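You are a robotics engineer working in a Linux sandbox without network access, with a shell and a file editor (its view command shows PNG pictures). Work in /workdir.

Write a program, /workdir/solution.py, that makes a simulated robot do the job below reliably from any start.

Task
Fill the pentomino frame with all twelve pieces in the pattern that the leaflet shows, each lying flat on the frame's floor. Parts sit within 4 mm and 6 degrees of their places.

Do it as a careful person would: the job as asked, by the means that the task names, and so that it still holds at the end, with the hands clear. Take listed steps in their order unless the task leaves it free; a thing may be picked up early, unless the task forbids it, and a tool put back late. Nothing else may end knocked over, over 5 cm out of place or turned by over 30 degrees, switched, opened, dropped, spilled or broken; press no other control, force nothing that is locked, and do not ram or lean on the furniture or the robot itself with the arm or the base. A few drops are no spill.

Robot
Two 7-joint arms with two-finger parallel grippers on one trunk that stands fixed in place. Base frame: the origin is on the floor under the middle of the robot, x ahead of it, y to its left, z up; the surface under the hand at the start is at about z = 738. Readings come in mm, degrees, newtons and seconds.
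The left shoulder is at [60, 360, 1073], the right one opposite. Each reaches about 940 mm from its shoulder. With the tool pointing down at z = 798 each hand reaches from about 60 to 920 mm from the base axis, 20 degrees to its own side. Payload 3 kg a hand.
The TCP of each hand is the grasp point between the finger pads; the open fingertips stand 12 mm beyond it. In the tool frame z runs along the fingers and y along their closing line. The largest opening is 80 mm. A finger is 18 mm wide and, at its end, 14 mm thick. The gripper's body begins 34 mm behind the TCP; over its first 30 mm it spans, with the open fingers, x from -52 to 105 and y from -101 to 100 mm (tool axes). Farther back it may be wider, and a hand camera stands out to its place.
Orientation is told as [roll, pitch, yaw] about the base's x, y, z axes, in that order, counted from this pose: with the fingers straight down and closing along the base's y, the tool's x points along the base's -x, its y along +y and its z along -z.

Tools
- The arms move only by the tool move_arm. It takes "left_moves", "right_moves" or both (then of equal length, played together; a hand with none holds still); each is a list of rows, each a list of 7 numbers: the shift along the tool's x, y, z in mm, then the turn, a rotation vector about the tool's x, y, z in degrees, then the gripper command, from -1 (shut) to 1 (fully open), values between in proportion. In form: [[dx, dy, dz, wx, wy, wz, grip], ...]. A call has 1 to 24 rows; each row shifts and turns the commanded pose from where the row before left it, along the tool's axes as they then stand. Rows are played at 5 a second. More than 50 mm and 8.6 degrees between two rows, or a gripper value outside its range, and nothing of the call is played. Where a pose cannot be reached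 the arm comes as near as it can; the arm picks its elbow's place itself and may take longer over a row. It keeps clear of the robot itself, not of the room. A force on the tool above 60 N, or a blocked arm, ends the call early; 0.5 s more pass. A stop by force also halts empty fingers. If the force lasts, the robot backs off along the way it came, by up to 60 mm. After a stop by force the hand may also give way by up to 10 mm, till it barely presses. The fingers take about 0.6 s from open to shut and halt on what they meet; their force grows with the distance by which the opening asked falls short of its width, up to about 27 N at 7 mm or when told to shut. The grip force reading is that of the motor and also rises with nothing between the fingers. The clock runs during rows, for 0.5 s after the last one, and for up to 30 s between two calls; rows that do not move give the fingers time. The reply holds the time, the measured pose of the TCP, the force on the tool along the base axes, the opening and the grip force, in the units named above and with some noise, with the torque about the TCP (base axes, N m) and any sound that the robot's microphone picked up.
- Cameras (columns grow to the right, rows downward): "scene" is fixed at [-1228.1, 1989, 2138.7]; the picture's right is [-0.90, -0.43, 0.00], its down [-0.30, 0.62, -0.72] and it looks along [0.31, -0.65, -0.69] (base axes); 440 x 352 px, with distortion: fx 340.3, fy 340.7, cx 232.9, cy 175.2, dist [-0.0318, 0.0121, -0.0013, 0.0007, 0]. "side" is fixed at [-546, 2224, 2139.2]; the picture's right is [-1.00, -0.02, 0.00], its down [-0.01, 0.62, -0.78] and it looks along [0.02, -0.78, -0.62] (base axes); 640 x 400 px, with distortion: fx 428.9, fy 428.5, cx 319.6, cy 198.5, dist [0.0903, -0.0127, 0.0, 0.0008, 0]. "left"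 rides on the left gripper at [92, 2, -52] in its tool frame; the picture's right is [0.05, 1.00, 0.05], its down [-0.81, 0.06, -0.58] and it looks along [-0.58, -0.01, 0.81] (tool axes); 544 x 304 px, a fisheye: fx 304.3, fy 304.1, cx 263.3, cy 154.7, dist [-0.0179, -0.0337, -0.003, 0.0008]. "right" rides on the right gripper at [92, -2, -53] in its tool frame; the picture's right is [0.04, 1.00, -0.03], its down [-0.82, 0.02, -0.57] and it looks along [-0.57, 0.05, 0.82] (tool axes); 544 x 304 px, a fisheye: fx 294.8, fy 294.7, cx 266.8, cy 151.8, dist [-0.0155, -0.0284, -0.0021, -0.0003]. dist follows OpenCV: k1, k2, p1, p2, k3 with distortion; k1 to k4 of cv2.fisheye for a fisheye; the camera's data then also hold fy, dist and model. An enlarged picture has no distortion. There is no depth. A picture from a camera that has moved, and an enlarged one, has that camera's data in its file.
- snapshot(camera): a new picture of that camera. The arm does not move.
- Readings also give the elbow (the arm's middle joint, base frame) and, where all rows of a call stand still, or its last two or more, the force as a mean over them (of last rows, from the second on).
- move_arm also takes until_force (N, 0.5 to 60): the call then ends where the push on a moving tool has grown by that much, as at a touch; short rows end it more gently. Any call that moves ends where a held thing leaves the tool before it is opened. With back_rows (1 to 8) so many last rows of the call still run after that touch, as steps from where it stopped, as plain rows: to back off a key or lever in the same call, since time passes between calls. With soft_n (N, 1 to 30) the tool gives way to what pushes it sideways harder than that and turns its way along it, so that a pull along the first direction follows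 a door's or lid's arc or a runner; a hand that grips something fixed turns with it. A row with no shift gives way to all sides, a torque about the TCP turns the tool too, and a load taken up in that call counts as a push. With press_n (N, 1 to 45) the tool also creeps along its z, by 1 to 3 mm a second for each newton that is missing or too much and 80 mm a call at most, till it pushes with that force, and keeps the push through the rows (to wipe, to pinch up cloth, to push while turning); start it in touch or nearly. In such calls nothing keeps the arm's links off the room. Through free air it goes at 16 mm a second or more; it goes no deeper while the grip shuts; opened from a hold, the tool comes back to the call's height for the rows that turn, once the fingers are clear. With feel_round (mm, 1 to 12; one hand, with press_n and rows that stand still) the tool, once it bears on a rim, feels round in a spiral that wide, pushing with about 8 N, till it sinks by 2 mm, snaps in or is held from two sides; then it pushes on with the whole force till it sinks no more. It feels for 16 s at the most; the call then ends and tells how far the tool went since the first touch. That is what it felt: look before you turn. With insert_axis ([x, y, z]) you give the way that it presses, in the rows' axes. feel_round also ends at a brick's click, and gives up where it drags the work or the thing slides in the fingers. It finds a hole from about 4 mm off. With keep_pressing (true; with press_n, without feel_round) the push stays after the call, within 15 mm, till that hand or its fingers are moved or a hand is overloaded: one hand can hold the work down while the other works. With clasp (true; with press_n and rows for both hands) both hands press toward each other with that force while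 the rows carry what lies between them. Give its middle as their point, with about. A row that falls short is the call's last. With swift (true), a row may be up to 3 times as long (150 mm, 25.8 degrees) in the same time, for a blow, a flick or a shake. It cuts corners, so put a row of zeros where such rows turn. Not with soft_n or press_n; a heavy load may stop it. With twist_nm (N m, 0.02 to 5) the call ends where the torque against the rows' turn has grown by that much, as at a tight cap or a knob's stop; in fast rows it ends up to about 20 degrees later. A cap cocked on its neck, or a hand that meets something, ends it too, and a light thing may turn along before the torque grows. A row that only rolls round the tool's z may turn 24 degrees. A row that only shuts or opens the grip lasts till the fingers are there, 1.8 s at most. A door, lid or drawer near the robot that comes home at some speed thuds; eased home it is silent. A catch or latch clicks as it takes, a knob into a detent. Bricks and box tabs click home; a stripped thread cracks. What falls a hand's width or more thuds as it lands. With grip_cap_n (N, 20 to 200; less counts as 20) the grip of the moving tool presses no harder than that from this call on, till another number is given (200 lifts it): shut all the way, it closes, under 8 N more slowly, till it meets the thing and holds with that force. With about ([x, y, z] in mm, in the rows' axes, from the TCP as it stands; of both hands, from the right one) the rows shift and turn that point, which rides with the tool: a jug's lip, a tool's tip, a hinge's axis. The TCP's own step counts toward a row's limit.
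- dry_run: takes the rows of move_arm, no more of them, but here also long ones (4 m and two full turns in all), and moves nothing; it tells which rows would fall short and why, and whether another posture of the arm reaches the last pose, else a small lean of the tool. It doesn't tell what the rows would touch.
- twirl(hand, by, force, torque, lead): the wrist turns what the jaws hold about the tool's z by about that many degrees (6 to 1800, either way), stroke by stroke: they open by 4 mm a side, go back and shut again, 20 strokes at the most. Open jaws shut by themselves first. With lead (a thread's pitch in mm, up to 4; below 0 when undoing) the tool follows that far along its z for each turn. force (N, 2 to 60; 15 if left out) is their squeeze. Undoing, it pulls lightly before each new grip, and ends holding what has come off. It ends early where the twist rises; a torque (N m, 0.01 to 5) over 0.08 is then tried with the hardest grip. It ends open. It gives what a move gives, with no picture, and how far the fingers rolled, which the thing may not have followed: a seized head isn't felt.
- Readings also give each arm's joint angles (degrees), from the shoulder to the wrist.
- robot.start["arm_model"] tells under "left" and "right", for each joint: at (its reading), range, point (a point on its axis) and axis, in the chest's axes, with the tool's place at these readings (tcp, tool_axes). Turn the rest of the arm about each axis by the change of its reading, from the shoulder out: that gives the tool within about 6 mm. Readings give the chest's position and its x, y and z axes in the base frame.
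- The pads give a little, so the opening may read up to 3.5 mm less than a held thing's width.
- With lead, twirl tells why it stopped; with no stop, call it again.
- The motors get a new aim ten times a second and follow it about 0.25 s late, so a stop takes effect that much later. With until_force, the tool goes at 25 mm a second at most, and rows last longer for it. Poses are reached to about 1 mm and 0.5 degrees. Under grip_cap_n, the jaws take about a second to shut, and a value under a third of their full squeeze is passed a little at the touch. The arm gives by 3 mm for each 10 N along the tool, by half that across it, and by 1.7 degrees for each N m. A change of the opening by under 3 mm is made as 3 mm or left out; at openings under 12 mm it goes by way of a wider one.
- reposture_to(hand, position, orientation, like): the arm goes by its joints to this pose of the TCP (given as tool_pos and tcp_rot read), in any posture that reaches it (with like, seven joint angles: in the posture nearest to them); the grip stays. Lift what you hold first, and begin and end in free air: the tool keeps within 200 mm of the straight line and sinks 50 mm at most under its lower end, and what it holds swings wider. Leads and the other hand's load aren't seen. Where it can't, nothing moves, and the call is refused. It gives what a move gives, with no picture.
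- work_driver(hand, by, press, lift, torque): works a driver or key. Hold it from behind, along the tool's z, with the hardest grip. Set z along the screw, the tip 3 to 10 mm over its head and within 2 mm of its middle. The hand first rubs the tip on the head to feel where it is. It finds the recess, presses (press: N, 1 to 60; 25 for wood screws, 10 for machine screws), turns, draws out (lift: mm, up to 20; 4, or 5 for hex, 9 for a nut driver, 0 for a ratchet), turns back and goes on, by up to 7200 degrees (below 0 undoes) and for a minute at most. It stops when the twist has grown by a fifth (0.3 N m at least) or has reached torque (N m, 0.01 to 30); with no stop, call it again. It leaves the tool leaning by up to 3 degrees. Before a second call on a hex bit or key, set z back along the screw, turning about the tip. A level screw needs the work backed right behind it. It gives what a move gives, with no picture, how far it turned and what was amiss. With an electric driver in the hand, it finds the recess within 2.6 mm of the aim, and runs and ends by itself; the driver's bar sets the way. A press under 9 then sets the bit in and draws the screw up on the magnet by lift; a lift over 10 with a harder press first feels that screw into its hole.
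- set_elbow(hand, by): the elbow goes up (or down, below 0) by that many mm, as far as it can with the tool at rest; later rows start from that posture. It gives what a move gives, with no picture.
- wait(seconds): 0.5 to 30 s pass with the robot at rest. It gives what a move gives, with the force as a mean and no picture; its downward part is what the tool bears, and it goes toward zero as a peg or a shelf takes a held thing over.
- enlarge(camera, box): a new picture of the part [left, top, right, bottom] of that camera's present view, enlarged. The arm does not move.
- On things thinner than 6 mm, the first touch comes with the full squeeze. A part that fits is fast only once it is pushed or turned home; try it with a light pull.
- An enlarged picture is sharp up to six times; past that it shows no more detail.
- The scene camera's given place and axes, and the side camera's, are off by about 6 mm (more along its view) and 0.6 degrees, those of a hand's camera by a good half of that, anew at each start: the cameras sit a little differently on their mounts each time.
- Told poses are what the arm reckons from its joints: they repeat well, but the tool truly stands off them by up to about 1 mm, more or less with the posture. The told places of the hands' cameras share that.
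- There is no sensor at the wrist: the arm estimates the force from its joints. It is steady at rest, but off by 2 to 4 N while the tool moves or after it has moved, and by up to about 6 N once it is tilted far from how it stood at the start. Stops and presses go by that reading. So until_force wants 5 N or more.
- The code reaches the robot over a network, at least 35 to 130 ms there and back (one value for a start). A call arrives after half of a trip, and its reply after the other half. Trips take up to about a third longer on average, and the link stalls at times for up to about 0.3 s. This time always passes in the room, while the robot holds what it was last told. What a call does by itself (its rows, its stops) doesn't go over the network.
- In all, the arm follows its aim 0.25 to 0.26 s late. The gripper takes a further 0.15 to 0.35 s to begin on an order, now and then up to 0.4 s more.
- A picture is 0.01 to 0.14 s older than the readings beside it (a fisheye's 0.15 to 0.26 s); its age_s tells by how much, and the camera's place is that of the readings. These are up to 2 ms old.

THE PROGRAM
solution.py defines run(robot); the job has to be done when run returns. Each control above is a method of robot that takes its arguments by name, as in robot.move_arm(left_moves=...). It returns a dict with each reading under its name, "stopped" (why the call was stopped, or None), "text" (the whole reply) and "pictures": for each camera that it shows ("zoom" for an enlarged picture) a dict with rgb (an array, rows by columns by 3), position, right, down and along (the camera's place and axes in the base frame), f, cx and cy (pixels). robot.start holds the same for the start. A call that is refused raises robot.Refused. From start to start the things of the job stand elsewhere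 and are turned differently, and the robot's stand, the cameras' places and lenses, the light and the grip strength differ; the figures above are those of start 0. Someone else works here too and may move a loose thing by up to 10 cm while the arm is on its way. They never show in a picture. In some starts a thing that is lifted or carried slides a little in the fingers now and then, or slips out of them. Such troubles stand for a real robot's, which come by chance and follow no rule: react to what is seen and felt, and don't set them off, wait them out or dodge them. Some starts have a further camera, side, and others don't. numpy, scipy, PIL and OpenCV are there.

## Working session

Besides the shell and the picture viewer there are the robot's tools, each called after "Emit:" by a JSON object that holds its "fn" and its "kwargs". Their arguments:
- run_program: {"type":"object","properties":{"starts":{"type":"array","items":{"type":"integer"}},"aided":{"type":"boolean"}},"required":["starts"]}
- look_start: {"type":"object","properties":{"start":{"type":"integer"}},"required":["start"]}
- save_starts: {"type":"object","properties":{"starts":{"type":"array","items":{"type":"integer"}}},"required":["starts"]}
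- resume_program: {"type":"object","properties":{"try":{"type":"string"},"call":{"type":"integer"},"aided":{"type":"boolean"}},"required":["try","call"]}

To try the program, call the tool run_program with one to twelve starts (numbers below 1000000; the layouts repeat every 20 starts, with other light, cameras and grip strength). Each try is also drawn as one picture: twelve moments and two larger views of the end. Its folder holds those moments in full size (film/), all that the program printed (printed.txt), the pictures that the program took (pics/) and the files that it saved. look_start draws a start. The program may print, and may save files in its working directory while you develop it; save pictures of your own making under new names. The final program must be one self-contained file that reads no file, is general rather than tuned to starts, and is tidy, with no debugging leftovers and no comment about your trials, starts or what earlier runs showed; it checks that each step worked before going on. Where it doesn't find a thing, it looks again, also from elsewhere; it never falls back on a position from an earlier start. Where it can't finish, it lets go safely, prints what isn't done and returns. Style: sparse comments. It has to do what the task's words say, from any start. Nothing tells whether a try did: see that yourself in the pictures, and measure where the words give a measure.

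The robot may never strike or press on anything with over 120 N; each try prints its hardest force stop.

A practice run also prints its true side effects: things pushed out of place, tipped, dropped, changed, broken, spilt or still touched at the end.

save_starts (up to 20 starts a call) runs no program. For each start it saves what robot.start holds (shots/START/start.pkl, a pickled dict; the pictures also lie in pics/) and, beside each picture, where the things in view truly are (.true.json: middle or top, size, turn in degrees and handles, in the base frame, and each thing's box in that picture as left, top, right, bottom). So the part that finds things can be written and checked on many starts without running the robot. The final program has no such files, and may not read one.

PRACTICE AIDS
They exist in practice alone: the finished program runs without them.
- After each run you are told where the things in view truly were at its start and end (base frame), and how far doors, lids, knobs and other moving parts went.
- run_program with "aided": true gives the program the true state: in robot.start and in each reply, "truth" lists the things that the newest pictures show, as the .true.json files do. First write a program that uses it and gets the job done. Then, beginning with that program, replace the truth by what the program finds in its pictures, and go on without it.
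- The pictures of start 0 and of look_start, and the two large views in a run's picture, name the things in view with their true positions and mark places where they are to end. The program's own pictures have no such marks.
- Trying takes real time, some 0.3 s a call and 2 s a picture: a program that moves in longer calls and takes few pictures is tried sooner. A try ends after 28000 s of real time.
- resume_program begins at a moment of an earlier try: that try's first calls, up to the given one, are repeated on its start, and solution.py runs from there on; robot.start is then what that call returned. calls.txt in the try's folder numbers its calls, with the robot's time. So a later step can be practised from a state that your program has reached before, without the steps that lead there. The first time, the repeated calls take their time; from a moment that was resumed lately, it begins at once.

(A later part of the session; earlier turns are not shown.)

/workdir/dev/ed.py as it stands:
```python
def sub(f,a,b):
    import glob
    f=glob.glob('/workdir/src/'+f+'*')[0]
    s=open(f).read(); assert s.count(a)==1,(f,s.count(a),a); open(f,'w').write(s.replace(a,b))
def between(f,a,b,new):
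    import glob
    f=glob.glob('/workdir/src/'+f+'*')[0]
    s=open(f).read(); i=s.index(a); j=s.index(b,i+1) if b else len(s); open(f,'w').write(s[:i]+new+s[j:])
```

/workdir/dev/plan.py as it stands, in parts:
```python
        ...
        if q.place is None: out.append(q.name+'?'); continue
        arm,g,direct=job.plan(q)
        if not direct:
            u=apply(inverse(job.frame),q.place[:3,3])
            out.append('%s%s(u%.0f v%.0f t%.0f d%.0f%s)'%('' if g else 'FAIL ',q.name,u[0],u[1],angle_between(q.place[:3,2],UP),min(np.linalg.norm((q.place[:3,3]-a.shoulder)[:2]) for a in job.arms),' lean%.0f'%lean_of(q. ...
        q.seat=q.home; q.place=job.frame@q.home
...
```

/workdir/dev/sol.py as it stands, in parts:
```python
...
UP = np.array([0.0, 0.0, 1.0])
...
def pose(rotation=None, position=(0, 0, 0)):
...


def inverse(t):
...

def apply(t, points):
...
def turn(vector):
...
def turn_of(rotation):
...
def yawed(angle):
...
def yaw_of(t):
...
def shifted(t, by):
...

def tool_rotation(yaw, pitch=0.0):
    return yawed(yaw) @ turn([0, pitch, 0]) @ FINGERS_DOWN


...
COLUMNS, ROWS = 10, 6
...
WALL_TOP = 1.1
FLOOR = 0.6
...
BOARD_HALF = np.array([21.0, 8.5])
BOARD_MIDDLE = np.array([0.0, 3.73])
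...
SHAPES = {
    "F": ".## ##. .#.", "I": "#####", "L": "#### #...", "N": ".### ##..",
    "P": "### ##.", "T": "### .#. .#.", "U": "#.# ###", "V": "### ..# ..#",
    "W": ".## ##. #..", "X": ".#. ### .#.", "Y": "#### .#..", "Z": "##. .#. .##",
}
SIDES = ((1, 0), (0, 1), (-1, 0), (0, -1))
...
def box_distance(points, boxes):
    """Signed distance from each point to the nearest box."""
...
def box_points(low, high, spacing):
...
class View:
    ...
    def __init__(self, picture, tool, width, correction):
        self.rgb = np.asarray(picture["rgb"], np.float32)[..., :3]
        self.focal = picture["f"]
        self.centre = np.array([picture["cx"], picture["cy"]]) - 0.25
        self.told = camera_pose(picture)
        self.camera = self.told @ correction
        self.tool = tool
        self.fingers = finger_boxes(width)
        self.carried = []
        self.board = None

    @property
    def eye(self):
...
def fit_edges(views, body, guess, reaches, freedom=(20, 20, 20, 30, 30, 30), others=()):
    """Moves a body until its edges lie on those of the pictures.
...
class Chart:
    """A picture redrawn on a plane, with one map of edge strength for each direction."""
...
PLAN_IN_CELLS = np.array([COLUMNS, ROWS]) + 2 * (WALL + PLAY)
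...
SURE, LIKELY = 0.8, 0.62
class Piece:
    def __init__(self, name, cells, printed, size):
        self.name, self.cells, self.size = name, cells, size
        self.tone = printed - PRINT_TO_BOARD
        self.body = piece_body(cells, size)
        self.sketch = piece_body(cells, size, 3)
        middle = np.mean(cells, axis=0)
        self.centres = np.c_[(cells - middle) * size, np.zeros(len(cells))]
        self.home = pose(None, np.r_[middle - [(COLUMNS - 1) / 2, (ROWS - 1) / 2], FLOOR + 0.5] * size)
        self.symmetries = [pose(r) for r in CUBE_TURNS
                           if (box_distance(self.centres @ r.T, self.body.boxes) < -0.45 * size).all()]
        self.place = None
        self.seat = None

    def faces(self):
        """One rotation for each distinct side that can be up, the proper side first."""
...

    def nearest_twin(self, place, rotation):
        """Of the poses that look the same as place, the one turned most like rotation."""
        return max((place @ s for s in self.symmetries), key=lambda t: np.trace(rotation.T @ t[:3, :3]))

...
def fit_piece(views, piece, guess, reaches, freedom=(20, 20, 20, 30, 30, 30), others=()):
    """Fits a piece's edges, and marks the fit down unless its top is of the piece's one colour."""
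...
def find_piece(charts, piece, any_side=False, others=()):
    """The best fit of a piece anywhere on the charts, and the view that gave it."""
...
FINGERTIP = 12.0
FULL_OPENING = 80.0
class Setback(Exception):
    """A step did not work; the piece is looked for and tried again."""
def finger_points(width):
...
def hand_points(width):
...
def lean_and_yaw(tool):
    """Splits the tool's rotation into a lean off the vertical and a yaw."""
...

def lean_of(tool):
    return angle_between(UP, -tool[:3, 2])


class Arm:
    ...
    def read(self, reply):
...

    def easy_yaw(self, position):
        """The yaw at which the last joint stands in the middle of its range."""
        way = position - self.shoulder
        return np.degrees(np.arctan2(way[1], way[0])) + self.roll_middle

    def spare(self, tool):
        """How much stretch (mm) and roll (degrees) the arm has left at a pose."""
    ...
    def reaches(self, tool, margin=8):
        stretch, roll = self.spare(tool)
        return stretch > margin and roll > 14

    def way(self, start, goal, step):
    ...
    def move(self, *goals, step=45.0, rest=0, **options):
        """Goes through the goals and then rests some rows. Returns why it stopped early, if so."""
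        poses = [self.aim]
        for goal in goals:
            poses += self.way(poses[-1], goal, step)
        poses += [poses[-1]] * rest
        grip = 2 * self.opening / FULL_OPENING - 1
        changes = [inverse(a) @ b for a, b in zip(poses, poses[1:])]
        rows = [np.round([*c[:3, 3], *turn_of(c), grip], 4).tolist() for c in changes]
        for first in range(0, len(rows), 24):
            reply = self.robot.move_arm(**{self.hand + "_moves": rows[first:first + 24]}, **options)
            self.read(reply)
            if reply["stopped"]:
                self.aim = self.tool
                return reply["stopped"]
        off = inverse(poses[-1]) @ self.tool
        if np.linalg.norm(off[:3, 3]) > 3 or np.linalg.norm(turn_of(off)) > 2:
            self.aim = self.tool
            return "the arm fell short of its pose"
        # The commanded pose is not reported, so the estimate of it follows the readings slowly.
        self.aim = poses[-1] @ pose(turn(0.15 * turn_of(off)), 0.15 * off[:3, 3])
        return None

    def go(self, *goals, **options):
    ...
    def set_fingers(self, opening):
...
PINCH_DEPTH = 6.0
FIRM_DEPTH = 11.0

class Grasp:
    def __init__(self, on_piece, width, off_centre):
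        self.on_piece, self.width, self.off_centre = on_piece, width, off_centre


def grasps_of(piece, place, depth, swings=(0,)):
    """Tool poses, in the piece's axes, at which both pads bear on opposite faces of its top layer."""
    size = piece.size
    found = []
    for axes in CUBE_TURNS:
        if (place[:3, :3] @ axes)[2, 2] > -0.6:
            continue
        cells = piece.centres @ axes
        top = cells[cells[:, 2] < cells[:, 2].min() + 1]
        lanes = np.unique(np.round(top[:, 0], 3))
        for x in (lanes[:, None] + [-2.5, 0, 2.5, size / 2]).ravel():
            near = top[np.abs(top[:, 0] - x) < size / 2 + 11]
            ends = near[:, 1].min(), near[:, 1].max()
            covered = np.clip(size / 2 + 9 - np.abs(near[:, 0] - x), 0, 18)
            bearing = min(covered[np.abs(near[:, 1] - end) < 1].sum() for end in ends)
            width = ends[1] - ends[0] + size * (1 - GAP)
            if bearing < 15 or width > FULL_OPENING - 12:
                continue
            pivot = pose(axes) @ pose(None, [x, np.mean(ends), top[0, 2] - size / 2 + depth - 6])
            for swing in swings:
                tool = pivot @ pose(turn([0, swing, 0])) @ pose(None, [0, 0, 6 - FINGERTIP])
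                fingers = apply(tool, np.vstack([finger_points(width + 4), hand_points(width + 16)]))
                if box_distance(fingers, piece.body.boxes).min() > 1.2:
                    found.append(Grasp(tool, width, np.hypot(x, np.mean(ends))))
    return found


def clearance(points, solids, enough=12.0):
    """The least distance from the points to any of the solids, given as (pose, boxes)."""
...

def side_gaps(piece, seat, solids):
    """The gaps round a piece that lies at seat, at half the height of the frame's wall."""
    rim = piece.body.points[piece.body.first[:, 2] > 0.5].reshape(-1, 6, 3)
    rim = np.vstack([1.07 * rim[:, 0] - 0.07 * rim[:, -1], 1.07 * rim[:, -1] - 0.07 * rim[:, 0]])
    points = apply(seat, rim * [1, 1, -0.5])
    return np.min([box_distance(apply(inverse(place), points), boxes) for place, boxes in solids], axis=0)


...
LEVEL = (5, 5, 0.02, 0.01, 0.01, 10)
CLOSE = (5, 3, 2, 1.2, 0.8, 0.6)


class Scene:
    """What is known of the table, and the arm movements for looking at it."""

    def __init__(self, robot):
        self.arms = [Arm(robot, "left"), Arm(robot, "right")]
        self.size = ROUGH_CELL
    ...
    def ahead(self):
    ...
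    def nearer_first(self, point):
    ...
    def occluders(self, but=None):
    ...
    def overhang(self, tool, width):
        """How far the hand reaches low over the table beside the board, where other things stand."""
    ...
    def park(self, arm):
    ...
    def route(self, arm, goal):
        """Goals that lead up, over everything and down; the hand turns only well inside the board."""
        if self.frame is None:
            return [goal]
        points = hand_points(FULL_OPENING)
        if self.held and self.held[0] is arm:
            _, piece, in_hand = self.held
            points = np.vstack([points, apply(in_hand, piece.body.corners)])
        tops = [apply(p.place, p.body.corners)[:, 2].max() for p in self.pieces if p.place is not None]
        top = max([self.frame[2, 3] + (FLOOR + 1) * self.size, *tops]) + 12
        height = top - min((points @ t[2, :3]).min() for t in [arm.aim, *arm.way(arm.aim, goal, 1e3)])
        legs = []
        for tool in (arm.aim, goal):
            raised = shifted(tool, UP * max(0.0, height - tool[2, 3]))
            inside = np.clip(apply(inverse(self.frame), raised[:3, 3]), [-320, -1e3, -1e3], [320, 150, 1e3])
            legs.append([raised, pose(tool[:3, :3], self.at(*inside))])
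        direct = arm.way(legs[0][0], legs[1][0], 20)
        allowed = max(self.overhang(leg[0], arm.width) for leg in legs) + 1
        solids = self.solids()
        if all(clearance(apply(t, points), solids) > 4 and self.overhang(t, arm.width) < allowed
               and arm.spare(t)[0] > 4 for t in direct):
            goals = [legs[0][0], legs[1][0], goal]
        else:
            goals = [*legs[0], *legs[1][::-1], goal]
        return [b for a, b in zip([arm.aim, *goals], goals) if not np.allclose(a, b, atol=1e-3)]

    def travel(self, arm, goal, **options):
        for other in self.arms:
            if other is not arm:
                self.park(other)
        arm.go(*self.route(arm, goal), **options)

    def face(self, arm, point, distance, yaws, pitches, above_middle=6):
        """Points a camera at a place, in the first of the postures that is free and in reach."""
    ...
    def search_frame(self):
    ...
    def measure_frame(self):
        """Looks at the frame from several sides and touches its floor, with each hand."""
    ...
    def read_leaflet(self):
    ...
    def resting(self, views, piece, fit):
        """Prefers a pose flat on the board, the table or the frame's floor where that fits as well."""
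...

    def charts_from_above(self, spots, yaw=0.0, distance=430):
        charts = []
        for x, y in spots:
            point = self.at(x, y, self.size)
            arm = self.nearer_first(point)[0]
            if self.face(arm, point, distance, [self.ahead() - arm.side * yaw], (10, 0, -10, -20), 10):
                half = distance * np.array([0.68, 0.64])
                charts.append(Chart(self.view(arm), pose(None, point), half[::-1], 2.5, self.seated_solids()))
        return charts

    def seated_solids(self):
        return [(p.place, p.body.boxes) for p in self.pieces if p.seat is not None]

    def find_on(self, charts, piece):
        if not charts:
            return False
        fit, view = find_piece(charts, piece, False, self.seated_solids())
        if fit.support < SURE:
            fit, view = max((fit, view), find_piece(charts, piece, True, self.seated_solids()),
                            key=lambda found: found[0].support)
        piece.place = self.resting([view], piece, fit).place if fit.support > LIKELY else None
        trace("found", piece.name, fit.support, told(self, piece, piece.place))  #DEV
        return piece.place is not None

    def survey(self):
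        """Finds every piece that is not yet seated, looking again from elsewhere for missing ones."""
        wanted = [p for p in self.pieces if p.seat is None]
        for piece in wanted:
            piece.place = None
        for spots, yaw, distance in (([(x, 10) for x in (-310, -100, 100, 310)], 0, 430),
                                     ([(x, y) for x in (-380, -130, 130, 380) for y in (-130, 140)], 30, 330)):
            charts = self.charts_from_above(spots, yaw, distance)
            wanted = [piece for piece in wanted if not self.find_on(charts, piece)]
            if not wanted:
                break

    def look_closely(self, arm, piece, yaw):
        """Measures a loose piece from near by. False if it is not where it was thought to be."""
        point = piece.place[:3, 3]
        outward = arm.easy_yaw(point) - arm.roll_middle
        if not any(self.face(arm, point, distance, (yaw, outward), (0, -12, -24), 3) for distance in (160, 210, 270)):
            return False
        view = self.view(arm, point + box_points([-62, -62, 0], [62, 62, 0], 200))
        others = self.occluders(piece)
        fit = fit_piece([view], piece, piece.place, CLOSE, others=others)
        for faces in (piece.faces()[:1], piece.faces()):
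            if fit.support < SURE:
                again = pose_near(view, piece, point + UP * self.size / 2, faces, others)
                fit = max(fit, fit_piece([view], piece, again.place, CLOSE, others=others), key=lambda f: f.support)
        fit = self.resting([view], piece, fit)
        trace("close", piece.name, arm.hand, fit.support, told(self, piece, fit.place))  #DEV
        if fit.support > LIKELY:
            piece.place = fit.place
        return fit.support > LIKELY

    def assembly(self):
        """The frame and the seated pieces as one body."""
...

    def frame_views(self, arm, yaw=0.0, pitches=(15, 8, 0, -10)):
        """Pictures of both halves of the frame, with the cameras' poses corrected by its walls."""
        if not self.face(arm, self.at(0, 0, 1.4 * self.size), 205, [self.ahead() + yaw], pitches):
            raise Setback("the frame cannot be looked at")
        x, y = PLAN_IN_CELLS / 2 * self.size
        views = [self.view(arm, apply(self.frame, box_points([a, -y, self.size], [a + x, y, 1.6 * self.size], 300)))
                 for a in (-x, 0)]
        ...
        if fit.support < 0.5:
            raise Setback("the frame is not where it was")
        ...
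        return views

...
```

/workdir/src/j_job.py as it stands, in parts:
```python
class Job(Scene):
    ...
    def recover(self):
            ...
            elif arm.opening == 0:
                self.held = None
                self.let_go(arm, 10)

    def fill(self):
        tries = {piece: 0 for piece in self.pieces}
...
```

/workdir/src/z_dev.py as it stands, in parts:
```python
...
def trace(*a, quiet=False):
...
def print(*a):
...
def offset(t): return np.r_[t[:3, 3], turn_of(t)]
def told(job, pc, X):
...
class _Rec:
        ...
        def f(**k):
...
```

View /workdir/dev/o.png

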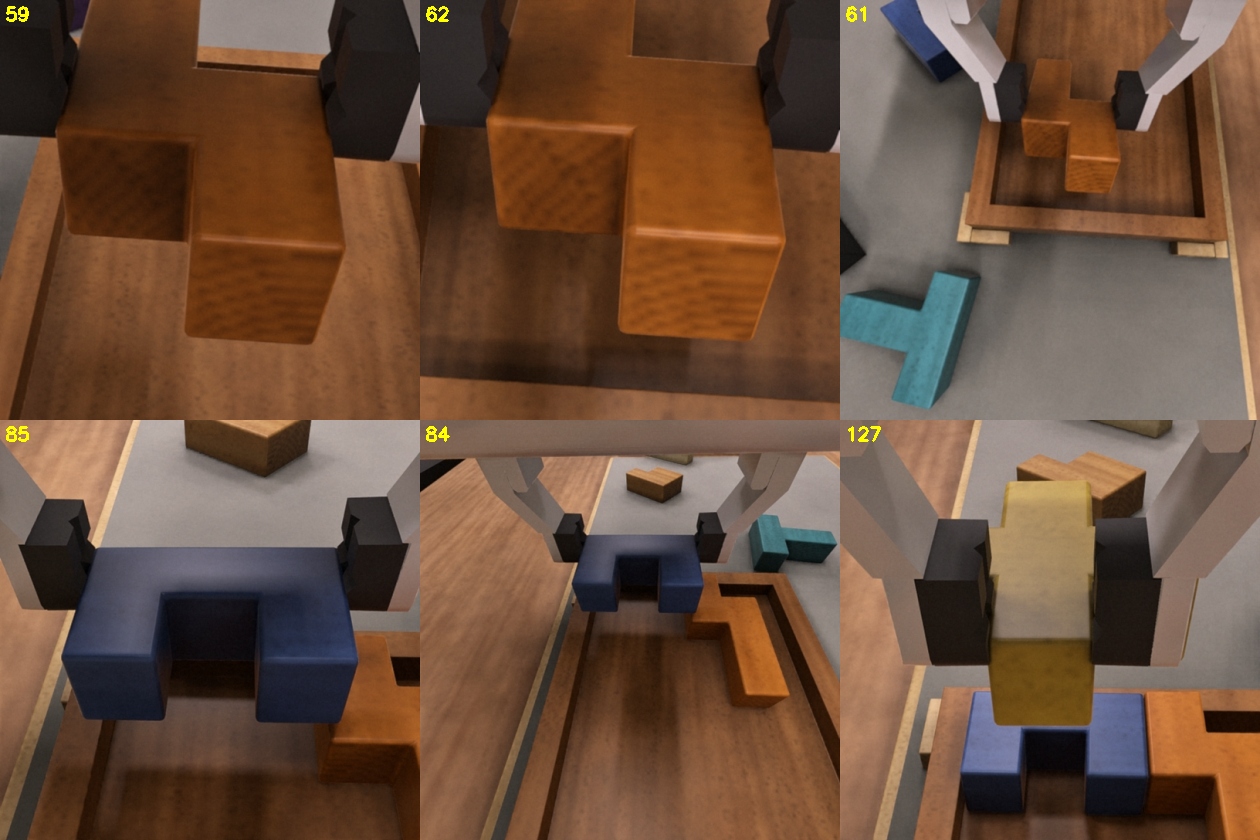

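```bash
cd /workdir/dev && cat > e1.py <<'E'
from ed import *
# ---- arm
sub('g_','''        self.board = None
        model =''','''        self.board = None
        self.out_of_reach = []
        model =''')
sub('g_','''        return stretch > margin and roll > 14
''','''        return stretch > margin and roll > 14 and not any(alike(tool, t, 45, 15) for t in self.out_of_reach)
''')
sub('g_','''    def easy_yaw(self, position):
        """The yaw at which the last joint stands in the middle of its range."""
        way = position - self.shoulder
        return np.degrees(np.arctan2(way[1], way[0])) + self.roll_middle
''','''    def outward(self, position):
        way = position - self.shoulder
        return np.degrees(np.arctan2(way[1], way[0]))

    def easy_yaw(self, position):
        """The yaw at which the last joint stands in the middle of its range."""
        return self.outward(position) + self.roll_middle
''')
sub('g_','''            reply = self.robot.move_arm(**{self.hand + "_moves": rows[first:first + 24]}, **options)
''','''            try:
                reply = self.robot.move_arm(**{self.hand + "_moves": rows[first:first + 24]}, **options)
            except self.robot.Refused as refusal:
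                self.aim = self.tool
                return f"the move was refused ({refusal})"
''')
sub('g_','''def lean_of(tool):''','''def fingertips_at(point, rotation):
    """The tool's pose at which the lowest edge of the shut fingers lies on a point."""
    edge = [-9 * np.sign(round(rotation[2, 0], 1)), 0, FINGERTIP]
    return pose(rotation, point - rotation @ edge)


def lean_of(tool):''')
sub('a_','''def tool_rotation(''','''def alike(a, b, distance, angle):
    off = inverse(a) @ b
    return np.linalg.norm(off[:3, 3]) < distance and np.linalg.norm(turn_of(off)) < angle


def levelled(place, height):
    return pose(yawed(yaw_of(place)), [place[0, 3], place[1, 3], height])


def tool_rotation(''')
sub('g_','''        off = inverse(poses[-1]) @ self.tool
        if np.linalg.norm(off[:3, 3]) > 3 or np.linalg.norm(turn_of(off)) > 2:
            self.aim = self.tool
            return "the arm fell short of its pose"
        # The commanded pose is not reported, so the estimate of it follows the readings slowly.
''','''        if not alike(poses[-1], self.tool, 4, 2.5):
            self.aim = self.tool
            return "the arm fell short of its pose"
        # The commanded pose is not reported, so the estimate of it follows the readings slowly.
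        off = inverse(poses[-1]) @ self.tool
''')
# ---- pieces
sub('f_','''    def nearest_twin(''','''    def flips_needed(self, up):
        """How often the piece has to be tipped over once it has settled with this direction up."""
        axis = np.abs(up).argmax()
        side = np.sign(up[axis])
        if any(twin[2, axis] == side for twin in self.symmetries):
            return 0
        if axis == 2:
            return 2
        heights = self.centres[:, axis] * side
        feet = self.centres[heights < heights.min() + 1, 1 - axis]
        return 1 if feet.min() < 0.35 * self.size and feet.max() > -0.35 * self.size else 3

    def top_middle(self, place):
        """The middle of the topmost cube face that is nearest to the centre of mass."""
        axis = np.abs(place[2, :3]).argmax()
        up = np.eye(3)[axis] * np.sign(place[2, axis])
        centre = min(self.centres, key=lambda c: np.linalg.norm(c) - 10 * c @ up)
        return apply(place, centre + up * self.size / 2)

    def beside(self, side):
        """The cells that border on the piece's home on one side; they may lie outside the frame."""
        return {(x + side[0], y + side[1]) for x, y in self.cells} - set(self.cells)

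    def nearest_twin(''')
# ---- grasp
between('h_','class Grasp:','def grasps_of','''class Grasp:
    def __init__(self, on_piece, width, off_centre):
        self.on_piece, self.width, self.off_centre = on_piece, width, off_centre


class Hold:
    """A piece in the fingers. in_hand is its pose in tool axes; it may hang lower by slack."""

    def __init__(self, arm, piece, in_hand):
        self.arm, self.piece, self.in_hand = arm, piece, in_hand
        self.width, self.slack = arm.width, 0.0

    def place(self):
        return self.arm.tool @ self.in_hand

    def tool_for(self, place, height=0.0):
        return shifted(place, height * UP) @ inverse(self.in_hand)

    def depth(self):
        """How far the fingertips reach below the piece's top."""
        tips = apply(inverse(self.in_hand), [[-9, 0, FINGERTIP], [9, 0, FINGERTIP]])
        return self.piece.size / 2 - tips[:, 2].min()


''')
between('h_','def side_gaps',None,'''PITCHES = np.arange(-60, 61, 2.0)
UP_AT_PITCH = np.array([tool_rotation(0, pitch)[2] for pitch in PITCHES])


def layings(piece, in_hand, width):
    """The tool's pitches at which a piece can be laid on a level top, as (cost, pitch), best first."""
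    lowest = (apply(in_hand, piece.body.corners) @ UP_AT_PITCH.T).min(0)
    free = (hand_points(width + 12) @ UP_AT_PITCH.T).min(0) > lowest + 2.5
    found = []
    for pitch, up in zip(PITCHES[free], UP_AT_PITCH[free] @ in_hand[:3, :3]):
        flips, tilt = piece.flips_needed(up), np.degrees(np.arccos(min(np.abs(up).max(), 1)))
        found.append((150 * (flips if tilt < (10 if flips == 1 else 30) else 3) + 2 * tilt, pitch))
    return sorted(found)


def side_gaps(piece, seat, solids, shifts=np.zeros(3)):
    """The gaps at the ends of each side of a piece at seat, or at each of some shifts from it."""
    rim = piece.body.points[piece.body.first[:, 2] > 0.5].reshape(-1, 6, 3)
    rim = np.vstack([1.07 * rim[:, 0] - 0.07 * rim[:, -1], 1.07 * rim[:, -1] - 0.07 * rim[:, 0]])
    points = apply(seat, rim * [1, 1, 0]) + shifts[..., None, :]
    gaps = [box_distance(apply(inverse(place), points), boxes) for place, boxes in solids]
    return np.min([np.full(points.shape[:-1], 10.0), *gaps], axis=0)


def roomiest(piece, solids):
    """The pose near the piece's home at which it passes the solids most easily."""
    shifts = box_points([-6, -6, 0], [6, 6, 0], 0.5)
    room = np.minimum(side_gaps(piece, piece.home, solids, shifts).min(-1), 2.0)
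    start = shifts[np.argmax(room - 0.02 * np.linalg.norm(shifts, axis=1))]

    def seat(x):
        return piece.home @ pose(yawed(x[2]), [x[0], x[1], 0])

    def crowding(x):
        return np.r_[np.exp(-np.maximum(side_gaps(piece, seat(x), solids), -3) / 0.5), 0.015 * x * [1, 1, 6]]

    return seat(least_squares(crowding, start + 0.01, diff_step=1e-3).x)


''')
# ---- scene
sub('i_','''        if self.held and self.held[0] is arm:
            _, piece, in_hand = self.held
            points = np.vstack([points, apply(in_hand, piece.body.corners)])
''','''        if self.held and self.held.arm is arm:
            corners = apply(self.held.in_hand, self.held.piece.body.corners)
            points = np.vstack([points, corners + [0, 0, self.held.slack]])
''')
sub('i_','''        arm.go(*self.route(arm, goal), **options)
''','''        stopped = arm.move(*self.route(arm, goal), **options)
        if stopped:
            if arm.opening > 0 or arm.width > 15:
                arm.out_of_reach.append(goal)
            raise Setback(stopped)
''')
sub('i_','''        outward = arm.easy_yaw(point) - arm.roll_middle
        if not any(self.face(arm, point, distance, (yaw, outward), (0, -12, -24), 3) for distance in (160, 210, 270)):
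''','''        yaws = (yaw, arm.outward(point))
        if not any(self.face(arm, point, distance, yaws, (0, -12, -24), 3) for distance in (160, 210, 270)):
''')
between('i_','    def charts_from_above','    def seated_solids','''    def charts_from_above(self, spots, yaw, distance, levels):
        charts = []
        for x, y in spots:
            point = self.at(x, y, self.size)
            arm = self.nearer_first(point)[0]
            if self.face(arm, point, distance, [self.ahead() - arm.side * yaw], (10, 0, -10, -20), 10):
                view, half = self.view(arm), distance * np.array([0.64, 0.68])
                charts += [Chart(view, pose(None, self.at(x, y, level * self.size)), half, 2.5, self.seated_solids())
                           for level in levels]
        return charts

''')
between('i_','    def find_on','    def look_closely','''    def survey(self):
        """Finds every piece that is not yet seated, looking again from elsewhere for doubtful ones."""
        supports = {piece: LIKELY for piece in self.pieces if piece.seat is None}
        for piece in supports:
            piece.place = None
        for sweep in SWEEPS:
            if all(support > SURE for support in supports.values()):
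                break
            charts = self.charts_from_above(*sweep)
            for any_side, piece in itertools.product((False, True), supports):
                if charts and supports[piece] <= SURE:
                    fit, view = find_piece(charts, piece, any_side, self.seated_solids())
                    if fit.support > supports[piece]:
                        supports[piece], piece.place = fit.support, self.resting([view], piece, fit).place
                    trace("found", piece.name, fit.support, told(self, piece, piece.place))  #DEV
        self.stale = False

''')
sub('i_','''CLOSE = (5, 3, 2, 1.2, 0.8, 0.6)
''','''CLOSE = (5, 3, 2, 1.2, 0.8, 0.6)

# Where the cameras look for pieces: spots from the frame's middle, yaw, distance, heights in cells.
SWEEPS = (([(x, 10) for x in (-310, -100, 100, 310)], 0, 430, [1.0]),
          ([(0, 0)], 0, 270, [1.7, 2.6]),
          ([(0, 0)], -70, 270, [1.7, 2.6]),
          ([(x, y) for x in (-380, -130, 130, 380) for y in (-130, 140)], 30, 330, [1.0]))
''')
sub('i_','''        self.held = None

    def at''','''        self.held = None
        self.stale = True

    def at''')
between('i_','    def frame_views',None,'''    def frame_views(self, arm):
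        """Pictures of both halves of the frame, with the camera's pose corrected by its walls."""
        x, y = PLAN_IN_CELLS / 2 * self.size
        halves = [apply(self.frame, box_points([a, -y, self.size], [a + x, y, 1.6 * self.size], 300)) for a in (-x, 0)]
        for yaw, distance in ((0, 205), (30, 240), (-30, 240)):
            if not self.face(arm, self.at(0, 0, 1.4 * self.size), distance, [self.ahead() + yaw], (15, 8, 0, -10)):
                continue
            views = [self.view(arm, half) for half in halves]
            fit = fit_edges(views, self.frame_body, self.frame, (3, 2, 1, 0.7), (2, 2, 1, 0.1, 0.1, 1),
                            self.seated_solids())
            trace("reg", fit.support, offset(inverse(self.frame) @ fit.place))  #DEV
            if fit.support > 0.5:
                for view in views:
                    view.camera = self.frame @ inverse(fit.place) @ view.camera
                return views
        raise Setback("the frame is not where it was")

    def seat_of(self, piece):
        """The pose of a piece in the frame's axes."""
        return piece.nearest_twin(inverse(self.frame) @ piece.place, np.eye(3))

    def inspect(self, arm):
        """Measures the pieces in the frame; those that are not in their places count as loose again."""
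        seated = [piece for piece in self.pieces if piece.seat is not None]
        views = self.frame_views(arm) if seated else []
        for piece in seated:
            others = self.occluders(piece)
            fit = max((fit_piece(views, piece, piece.place, reaches, LEVEL, others)
                       for reaches in ((1.2, 0.8, 0.5), (3, 2, 1.2, 0.8, 0.5))), key=lambda f: f.support)
            seat = inverse(self.frame) @ fit.place
            trace("  seat", piece.name, fit.support, offset(inverse(piece.home) @ seat)[[0, 1, 5]], quiet=np.abs(offset(inverse(piece.seat) @ seat)).max() < .3 and fit.support > .6)  #DEV
            piece.place = fit.place
            piece.seat = seat if fit.support > 0.4 and alike(seat, piece.home, 3.3, 4) else None

''')
E
python3 e1.py
cat > ../src/j_plan.py <<'E'

SWINGS = (0, -10, 10, -20, 20, -32, 32, -44, 44, -56, 56)


class Planner(Scene):
    """Chooses arms, grasps and places."""

    def __init__(self, robot):
        super().__init__(robot)
        self.failed_picks = []

    def opening_for(self, tool, grasp, solids):
        """The widest opening that fits between the neighbours, and the room that it leaves."""
        for extra in (16, 11, 7):
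            opening = min(grasp.width + extra, FULL_OPENING)
            room = clearance(apply(tool, np.vstack([hand_points(opening), finger_points(grasp.width)])), solids)
            if room > 2:
                break
        return opening, room

    def pick_cost(self, arm, tool, grasp, solids):
        if lean_of(tool) > 60 or not arm.reaches(tool):
            return np.inf
        opening, room = self.opening_for(tool, grasp, solids)
        if room < 2:
            return np.inf
        return (grasp.off_centre + 3 * max(0, 7 - room) + 2 * (grasp.width + 16 - opening)
                + 2 * self.overhang(tool, opening) + max(0, 25 - arm.spare(tool)[0]) + 0.3 * lean_of(tool)
                + 30 * sum(alike(tool, failed, 8, 12) for failed in self.failed_picks))

    def direct_plan(self, piece, place):
        """The best arm and grasp for taking a piece from place into the frame in one go."""
        solids, best = self.solids(piece), (100, None)
        for grasp, arm in itertools.product(grasps_of(piece, place, PINCH_DEPTH), self.arms):
            ends = [self.frame @ piece.home @ twin @ grasp.on_piece for twin in piece.symmetries]
            spares = [arm.spare(end)[0] for end in ends if lean_of(end) < 1 and arm.reaches(end, 20)]
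            if spares:
                cost = self.pick_cost(arm, place @ grasp.on_piece, grasp, solids) + 0.5 * max(0, 50 - max(spares))
                best = min(best, (cost, (arm, grasp)), key=lambda plan: plan[0])
        return best[1]

    def on_board(self, points):
        return (np.abs(apply(inverse(self.frame), points)[:, :2] / self.size - BOARD_MIDDLE) < BOARD_HALF).all()

    def free_spots(self, piece):
        """Places on the board with room for a piece, those handy for both arms first."""
        low, high = (BOARD_MIDDLE - BOARD_HALF + 2) * self.size, (BOARD_MIDDLE + BOARD_HALF - 3) * self.size
        spots = apply(self.frame, box_points([*low, self.size / 2], [*high, self.size / 2], 20))
        room = np.min([box_distance(apply(inverse(place), spots), boxes) for place, boxes in self.occluders(piece)], 0)
        far = np.max([np.linalg.norm((spots - arm.shoulder)[:, :2], axis=1) for arm in self.arms], axis=0)
        return [spots[k] for k in np.argsort(np.maximum(far, 720) - 3 * np.minimum(room, 70)) if room[k] > 36]

    def stopovers(self, arm, piece, in_hand, width, pitch):
        """Poses on the board at which an arm can lay down a piece that it holds so."""
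        solids, neighbours, hand = self.solids(piece), self.occluders(piece), hand_points(width + 12)
        turns = [tool_rotation(self.ahead() + yaw, pitch) @ in_hand[:3, :3]
                 for yaw in sorted(range(-150, 181, 30), key=abs)]
        for spot, rotation in itertools.product(self.free_spots(piece), turns):
            place = pose(rotation, [*spot[:2], self.frame[2, 3] - (piece.body.corners @ rotation[2]).min()])
            tool, corners = place @ inverse(in_hand), apply(place, piece.body.corners)
            if (self.on_board(corners) and clearance(corners, neighbours, 20) > 16 and arm.reaches(tool, 12)
                    and not self.overhang(tool, width) and clearance(apply(tool, hand), solids) > 2):
                yield place

    def stopover_plan(self, piece, place):
        """The best arm and grasp for laying a piece elsewhere, nearer to proper side up if need be."""
        solids, plans = self.solids(piece), []
        for depth in (FIRM_DEPTH, PINCH_DEPTH):
            for grasp in grasps_of(piece, place, depth, SWINGS):
                for arm in self.arms:
                    cost = self.pick_cost(arm, place @ grasp.on_piece, grasp, solids) - 4 * depth
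                    if np.isfinite(cost):
                        plans += [(cost + more, arm, grasp, pitch)
                                  for more, pitch in layings(piece, inverse(grasp.on_piece), grasp.width)[:12:5]]
        for _, arm, grasp, pitch in sorted(plans, key=lambda plan: plan[0])[:60]:
            if next(self.stopovers(arm, piece, inverse(grasp.on_piece), grasp.width, pitch), None) is not None:
                return arm, grasp
        return None

    def drag_plan(self, piece):
        """An arm, its pose with the fingertips on a piece, and a shift to where the piece can be gripped."""
        solids, neighbours = self.solids(piece), self.occluders(piece)
        point, corners = piece.top_middle(piece.place), apply(piece.place, piece.body.corners)
        needed = min(4.0, clearance(corners, neighbours) - 0.5)
        shifts = [length * yawed(self.ahead() + way) @ [-1, 0, 0]
                  for length in (25, 50, 80, 110) for way in sorted(range(-160, 181, 20), key=abs)]
        shares = np.linspace(0, 1, 12)
        shifts = [shift for shift in shifts if all(clearance(corners + s * shift, neighbours) > needed for s in shares)]
        for plan, shift in itertools.product((self.direct_plan, self.stopover_plan), shifts):
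            if not all(plan(piece, shifted(piece.place, share * shift)) for share in (1, 0.7)):
                continue
            for pitch, arm, yaw in itertools.product((0, -15, -28, -40), self.nearer_first(point), (0, -30, 30, -70, 70)):
                tool = fingertips_at(point, tool_rotation(arm.outward(point) + yaw, pitch))
                hand = apply(tool, hand_points(0))
                if (arm.reaches(tool) and arm.reaches(shifted(tool, shift))
                        and all(clearance(hand + s * shift, solids) > 3 for s in shares)):
                    return arm, tool, shift
        return None

    def leeway(self, piece):
        """Which way from its home a piece keeps clear of the wall, and which way it is best left.

        It is left so as to widen the gap for each later piece that goes between it and another.
        """
        inside = set(itertools.product(range(COLUMNS), range(ROWS)))
        off_wall = -sum((np.array(side) for side in SIDES if piece.beside(side) - inside), np.zeros(2))
        filled = {cell for other in self.pieces if other.seat is not None for cell in other.cells}
        aside = np.zeros(2)
        for later in self.pieces:
            if later.seat is None and later is not piece:
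                for dx, dy in SIDES:
                    if later.beside((dx, dy)) & set(piece.cells) and later.beside((-dx, -dy)) & filled:
                        aside += (dx, dy)
                filled |= set(later.cells)
        return np.r_[off_wall, 0], np.r_[np.sign(aside), 0]

E
rm ../src/j_job.py
cat > ../src/k_job.py <<'E'

TOUCH = 6.0
NUDGES = ((0, 0, 0), (0.5, 0.5, 0), (-0.5, -0.5, 0), (0.9, -0.9, 0), (-0.9, 0.9, 0))
TRIES = 8


class Job(Planner):
    """Moves the pieces."""

    def pick(self, arm, piece, grasp):
        tool = piece.place @ grasp.on_piece
        arm.opening, _ = self.opening_for(tool, grasp, self.solids(piece))
        self.travel(arm, tool @ pose(None, [0, 0, -22]), rest=2)
        if abs(arm.width - arm.opening) > 2:
            arm.set_fingers(arm.opening)
        view = self.view(arm, apply(piece.place, 1.3 * piece.body.corners))
        fit = fit_edges([view], piece.body, piece.place, CLOSE[1:], (2, 2, 2, 0.5, 0.5, 2), self.occluders(piece))
        trace("above", fit.support, fit.count, offset(inverse(piece.place) @ fit.place))  #DEV
        if fit.support < 0.5 or not alike(fit.place, piece.place, 4, 6):
            raise Setback("it is not under the fingers")
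        self.failed_picks.append(tool)
        arm.go(tool, step=5, until_force=10)
        arm.set_fingers(0)
        trace("pick", piece.name, arm.hand, arm.width - grasp.width, "w", grasp.width, "lean", lean_of(tool))  #DEV
        if not -4 < arm.width - grasp.width < 1.5:
            raise Setback("the fingers did not close on it")
        in_hand = inverse(grasp.on_piece)
        in_hand[[0, 2], 3] = (inverse(arm.tool) @ piece.place)[[0, 2], 3]
        self.held, piece.place = Hold(arm, piece, in_hand), None
        arm.go(shifted(arm.aim, 25 * UP), step=13, rest=1)
        self.measure_held()
        self.failed_picks.pop()

    def measure_held(self):
        """Measures how the piece sits in the fingers, in which it may have slid or swung."""
        hold = self.held
        if abs(hold.arm.width - hold.width) > 4:
            hold.slack = 35.0
            raise Setback("it slipped in the fingers")
        body = hold.piece.body
        view = self.view(hold.arm, apply(hold.place(), 1.35 * body.corners))

        def fitted(slide, swing):
            freedom = np.r_[5, 5, 5, np.clip(np.abs(hold.in_hand[1, :3]).round() * swing, 0.3, None)]
            return fit_edges([view], body, view.tool @ slide @ hold.in_hand, (3, 2, 1.2, 0.7, 0.5), freedom,
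                             self.occluders())

        fit, swung = fitted(np.eye(4), 0), fitted(np.eye(4), 10)
        if swung.support > fit.support + 0.02 or not alike(fit.place, swung.place, 2, 1):
            fit = swung
        if fit.support < SURE:
            slides = [pose(None, [x, 0, z + 8]) @ pose(turn([0, swing, 0])) @ pose(None, [0, 0, -8])
                      for x in (0, -6, 6) for z in (0, 4, -5) for swing in (0, -10, 10, -22, 22, -40, 40)]
            best = max((fitted(slide, 10) for slide in slides), key=lambda f: f.support)
            fit = best if best.support > fit.support + 0.1 else fit
        trace("held", fit.support, fit.count, offset(inverse(view.tool) @ fit.place @ inverse(hold.in_hand)), "swing", offset(inverse(view.tool) @ swung.place @ inverse(hold.in_hand))[4])  #DEV
        if fit.support < 0.5:
            hold.slack = 35.0
            raise Setback("it is not seen in the fingers")
        hold.in_hand, hold.slack = inverse(view.tool) @ fit.place, 0.0

    def let_go(self, arm, extra):
        arm.set_fingers(arm.width + extra)
        if self.held:
            self.held.piece.place, self.held = self.held.place(), None
        arm.move(arm.aim @ pose(None, [0, 0, -22]), step=12)

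    def lay_down(self):
        """Lays the held piece on the board, if possible where an arm can take it straight home."""
        hold = self.held
        arm, piece = hold.arm, hold.piece
        for _, pitch in layings(piece, hold.in_hand, hold.width)[::5]:
            places = list(itertools.islice(self.stopovers(arm, piece, hold.in_hand, hold.width, pitch), 150))
            while places:
                handy = (p for p in places if not piece.flips_needed(p[2, :3]) and self.direct_plan(piece, p))
                place = next(handy, places[0])
                trace("lay", told(self, piece, place), "pitch", pitch)  #DEV
                self.travel(arm, hold.tool_for(place, 25 + hold.slack), step=35)
                arm.move(hold.tool_for(place, -0.5), step=4, until_force=8)
                if hold.slack or hold.place()[2, 3] < place[2, 3] + 8:
                    return self.let_go(arm, 10)
                self.stale = True
                self.measure_held()
                places = [p for p in places if not alike(p, place, 70, 181)]
        raise Setback("there is no room to lay it down")

    def lower(self, place, height):
        """Lowers the held piece gently to a height over a place. False if it meets something."""
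        hold = self.held
        hold.arm.move(hold.tool_for(place, height), step=3, until_force=TOUCH)
        trace("lower", height, offset(inverse(shifted(place, height * UP)) @ hold.place())[[0, 1, 2, 5]])  #DEV
        return hold.place()[2, 3] < place[2, 3] + height + 1.0

    def line_up(self, entry, neighbours):
        """Brings the held piece just above its gap. Returns the aim at which it lines up best."""
        hold, aim = self.held, entry
        room = side_gaps(hold.piece, entry, neighbours).min()
        for attempt in range(8):
            # The arm ignores very small steps, so each correction is a fresh approach from above.
            hold.arm.go(hold.tool_for(aim, self.size + 6.5), hold.tool_for(aim, self.size + 1.5), step=3)
            now = levelled(hold.place(), entry[2, 3])
            if side_gaps(hold.piece, now, neighbours).min() > 0.9 or alike(now, entry, 0.25, 0.25):
                break
            if abs(side_gaps(hold.piece, now, neighbours).min() - room) < 0.15 + 0.03 * attempt:
                break
            off = inverse(now) @ entry
            aim = aim @ pose(yawed(0.7 * yaw_of(off)), 0.6 * off[:3, 3])
        trace("lineup", attempt, "room", room, "gap", side_gaps(hold.piece, now, neighbours).min(), offset(inverse(entry) @ now)[[0, 1, 5]], "depth", hold.depth())  #DEV
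        return aim

    def frame_under_hand(self):
        """The frame's pose as the camera sees it beside the held piece, so that both share its errors."""
        view = self.view(self.held.arm)
        view.carried = [(self.held.place(), self.held.piece.body.boxes + [[-1.5], [1.5]])]
        fit = fit_edges([view], self.assembly(), self.frame, (2.5, 1.5, 1, 0.7, 0.5), (0.7, 0.7, 0.3, 0.03, 0.03, 0.2))
        trace("hover", fit.support, fit.count, offset(inverse(self.frame @ self.held.piece.home) @ fit.place @ self.held.piece.home))  #DEV
        if fit.support < 0.5:
            raise Setback("the frame does not look as it did")
        return fit.place

    def turn_for_frame(self):
        """Of the ways round in which the held piece fits its home, takes the easiest for the arm."""
        hold = self.held

        def ease(twin):
            tool = self.frame @ hold.piece.home @ twin @ inverse(hold.in_hand)
            return lean_of(tool) < 45, min(hold.arm.spare(tool))

        hold.in_hand = hold.in_hand @ inverse(max(hold.piece.symmetries, key=ease))

    def insert(self):
        """Puts the held piece in its place.

        The pieces stand higher than the wall. So it first goes down beside its neighbours,
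        then slides over the wall against them, and only then goes down past the wall.
        """
        hold = self.held
        arm, piece = hold.arm, hold.piece
        self.turn_for_frame()
        seated = [(p.seat, p.body.boxes) for p in self.pieces if p.seat is not None]
        entry = roomiest(piece, seated)
        off_wall, aside = self.leeway(piece)
        wall = (WALL_TOP - FLOOR) * self.size
        trace("entry", offset(inverse(piece.home) @ entry)[[0, 1, 5]], off_wall[:2], aside[:2], "yaw", lean_and_yaw(hold.tool_for(self.frame))[1] - self.ahead())  #DEV
        for attempt, nudge in enumerate(NUDGES):
            self.travel(arm, hold.tool_for(self.frame @ entry, self.size + 9), step=35, rest=2)
            self.measure_held()
            if lean_of(hold.tool_for(self.frame)) > 6 or not 2.5 < hold.depth() < wall - 1.5:
                return self.lay_down()
            frame = self.frame_under_hand()
            aim = self.line_up(frame @ shifted(entry, nudge), [(frame @ seat, boxes) for seat, boxes in seated])
            past_wall = frame @ shifted(piece.home, np.where(off_wall, off_wall * min(0.4 + 0.4 * attempt, 1), 1.2 * aside))
            seat = frame @ shifted(piece.home, aside * np.where(aside * off_wall < 0, 0.7, 1.2))
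            fingers = apply(hold.tool_for(seat), np.vstack([finger_points(hold.width + e) for e in (0, 8)]))
            lowest = 0.4 if clearance(fingers, self.seated_solids()) > 1 else hold.depth() + 0.6
            if not self.lower(aim, wall + 3):
                continue
            arm.move(hold.tool_for(past_wall, wall + 1.5), step=3, until_force=12)
            if self.lower(past_wall, max(lowest + 1, 5)):
                break
        else:
            raise Setback("it did not go in")
        arm.move(hold.tool_for(seat, lowest), step=3, rest=1, until_force=10)
        self.measure_held()
        trace("home", offset(inverse(frame @ piece.home) @ hold.place()))  #DEV
        if not alike(hold.place(), shifted(seat, lowest * UP), 3, 5):
            raise Setback("it caught on an edge")
        self.let_go(arm, 6)
        piece.place = self.frame @ levelled(inverse(frame) @ piece.place, piece.home[2, 3])
        self.press_home(arm, piece, lean_and_yaw(arm.tool)[1])

    def touch(self, arm, tool):
        """Sets the shut fingertips down at a pose. Returns how far above it they met something."""
        if not alike(arm.aim, shifted(tool, 25 * UP), 30, 10):
            self.travel(arm, shifted(tool, 25 * UP))
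        arm.set_fingers(0)
        arm.move(shifted(tool, 14 * UP), step=5, until_force=10)
        arm.move(shifted(tool, -4 * UP), step=3, until_force=TOUCH)
        trace("touch", arm.tool[2, 3] - tool[2, 3])  #DEV
        return arm.tool[2, 3] - tool[2, 3]

    def press_home(self, arm, piece, yaw):
        """Feels whether a piece lies on the frame's floor, rubs it down if not, and looks at it."""
        tool = fingertips_at(piece.top_middle(self.frame @ piece.home), tool_rotation(yaw))
        height = self.touch(arm, tool)
        if height > 1.8:
            pressed = shifted(arm.tool, -2.5 * UP)
            arm.move(pressed, *[shifted(pressed, 2 * self.frame[:3, :2] @ side) for side in SIDES], pressed, step=2)
            arm.move(shifted(pressed, 16 * UP), step=8)
            height = self.touch(arm, tool)
        arm.move(shifted(arm.tool, 20 * UP), step=12)
        if height > 1.8:
            raise Setback("it does not lie on the frame's floor")
        piece.seat = levelled(self.seat_of(piece), piece.home[2, 3])
        piece.place = self.frame @ piece.seat
        self.inspect(arm)

    def drag(self, piece, arm, tool, shift):
        if abs(self.touch(arm, tool)) > 3.5:
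            raise Setback("its top was not felt where it was seen")
        pressed = shifted(tool, (arm.tool[2, 3] - tool[2, 3] - 1.8) * UP)
        trace("drag", piece.name, arm.hand, shift, "lean", lean_of(tool))  #DEV
        arm.move(pressed, shifted(pressed, shift), step=5, until_force=25)
        piece.place = shifted(piece.place, (arm.tool[:3, 3] - tool[:3, 3]) * [1, 1, 0])
        arm.move(shifted(arm.tool, 20 * UP), step=12)

    def plan(self, piece, homeward):
        direct = homeward and self.direct_plan(piece, piece.place)
        plan = direct or self.stopover_plan(piece, piece.place) or (self.nearer_first(piece.place[:3, 3])[0], None)
        return (*plan, bool(direct))

    def advance(self, piece, homeward):
        """Takes a piece one step on: into the frame if wanted and possible, else to a better place."""
        arm, grasp, _ = self.plan(piece, homeward)
        yaw = lean_and_yaw(piece.place @ grasp.on_piece)[1] if grasp else self.ahead()
        if not self.look_closely(arm, piece, yaw + 50 * (piece.tries % 3 == 2)):
            raise Setback("it is not where it was seen")
        arm, grasp, direct = self.plan(piece, homeward)
        off = inverse(piece.home) @ self.seat_of(piece)
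        if np.linalg.norm(off[:2, 3]) < 3.3 and alike(off, np.eye(4), 12, 15) and (not grasp or piece.tries % 2):
            self.press_home(self.nearer_first(piece.place[:3, 3])[0], piece, self.ahead())
        elif grasp:
            self.pick(arm, piece, grasp)
            self.insert() if direct else self.lay_down()
        elif plan := self.drag_plan(piece):
            self.drag(piece, *plan)
        else:
            raise Setback("it cannot be gripped where it lies")

    def free_hands(self):
        """After a setback, puts down whatever is still in the fingers."""
        for arm in self.arms:
            if arm.opening > 0:
                continue
            for _ in range(3):
                arm.move(rest=2)
                if self.held is None or arm.width < 8:
                    break
                try:
                    self.lay_down()
                except Setback as setback:
                    print(f"Laying a piece down failed: {setback}")
            if arm.opening == 0 and arm.width >= 8:
                if self.held:
                    arm.move(shifted(arm.aim, -150 * UP), step=5, until_force=8)
                self.let_go(arm, 10)
            elif self.held and self.held.arm is arm:
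                self.held = None

    def in_the_way(self, piece):
        """Loose pieces that lie over a piece's home."""
        space = apply(self.frame @ piece.home, np.vstack([piece.body.corners + k * self.size * UP for k in (0, 1)]))
        return [other for other in self.pieces if other is not piece and other.seat is None
                and other.place is not None and not alike(self.seat_of(other), other.home, 3.3, 4)
                and clearance(space, [(other.place, other.body.boxes)]) < 8]

    def work_on(self, piece):
        if self.stale or piece.place is None:
            self.inspect(self.nearer_first(self.frame[:3, 3])[0])
            self.survey()
        if piece.place is None:
            piece.tries += 3
            raise Setback("it was not found")
        blocking = self.in_the_way(piece)
        self.advance(blocking[0] if blocking else piece, not blocking)

    def fill(self):
        for limit in (TRIES, 2 * TRIES):
            while waiting := [p for p in self.pieces if p.seat is None and p.tries < limit]:
                try:
                    self.work_on(waiting[0])
                except Setback as setback:
                    print(f"Piece {waiting[0].name}: {setback}")
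                    self.stale = True
                    self.free_hands()
                waiting[0].tries += 1
            for arm in self.arms:
                arm.out_of_reach.clear()

    def prepare(self):
        for _ in range(3):
            try:
                self.search_frame()
                self.measure_frame()
                self.read_leaflet()
                return
            except Setback as setback:
                print(f"Getting ready failed: {setback}")


def run(robot):
    job = Job(robot)
    try:
        job.prepare()
        job.fill()
    except robot.Refused as refusal:
        print(f"The robot refused a call: {refusal}")
        job.free_hands()
    for arm in job.arms:
        job.park(arm)
    left = [piece.name for piece in job.pieces if piece.seat is None] if job.pieces else list(SHAPES)
    print(f"Not done: pieces {', '.join(left)} are not in their places." if left else "All twelve pieces are in place.")
E
python3 - <<'E'
from ed import *
sub('f_','''        self.seat = None
''','''        self.seat = None
        self.tries = 0
''')
s=open('plan.py').read()
s=s.replace("job.plan(q)","job.plan(q,True)").replace("' lean%.0f'%lean_of(q.place@g.on_piece) if g else ''","' lean%.0f'%lean_of(q.place@g.on_piece) if g else (lambda d:' drag %s lean%.0f'%(d[2],lean_of(d[1])) if d else ' NODRAG')(job.drag_plan(q))")
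open('plan.py','w').write(s)
E
python3 plan.py 0 1 2 3 4 5 6 7 8 9 > p1.txt & sleep 1; python3 plan.py 10 11 12 13 14 15 16 17 18 19 > p2.txt; wait; cat p1.txt p2.txt
```

```text
0 FAIL L(u-164 v211 t0 d734 drag [-77.62  19.35   0.  ] lean0) W(u411 v-59 t17 d515 lean40) 2s
1 0s
2 N(u-188 v177 t0 d806 lean10) F(u414 v47 t18 d577 lean38) FAIL I(u-27 v227 t0 d862 NODRAG) 47s
3 P(u-279 v155 t0 d793 lean10) W(u-141 v167 t0 d807 lean10) 1s
4 Z(u-142 v197 t0 d861 lean32) 1s
5 0s
6 0s
7 0s
8 0s
9 V(u-134 v167 t0 d827 lean10) 1s
10 0s
11 U(u-51 v196 t0 d846 lean32) Z(u-211 v186 t0 d829 lean20) 1s
12 X(u-233 v204 t0 d856 lean44) I(u-41 v154 t0 d809 lean20) 1s
13 FAIL I(u-53 v212 t0 d808 drag [-49.88  -3.49   0.  ] lean15) 2s
14 Z(u-159 v174 t0 d837 lean20) 1s
15 L(u-156 v198 t0 d792 lean20) F(u410 v119 t20 d701 lean30) I(u-46 v175 t0 d815 lean10) 2s
16 T(u200 v210 t0 d803 lean20) V(u-3 v188 t0 d840 lean20) 1s
17 F(u411 v56 t21 d574 lean28) Z(u-184 v181 t0 d845 lean20) I(u-77 v158 t0 d828 lean20) 2s
18 F(u404 v119 t19 d672 lean38) T(u-164 v192 t0 d735 lean0) 2s
19 0s
```

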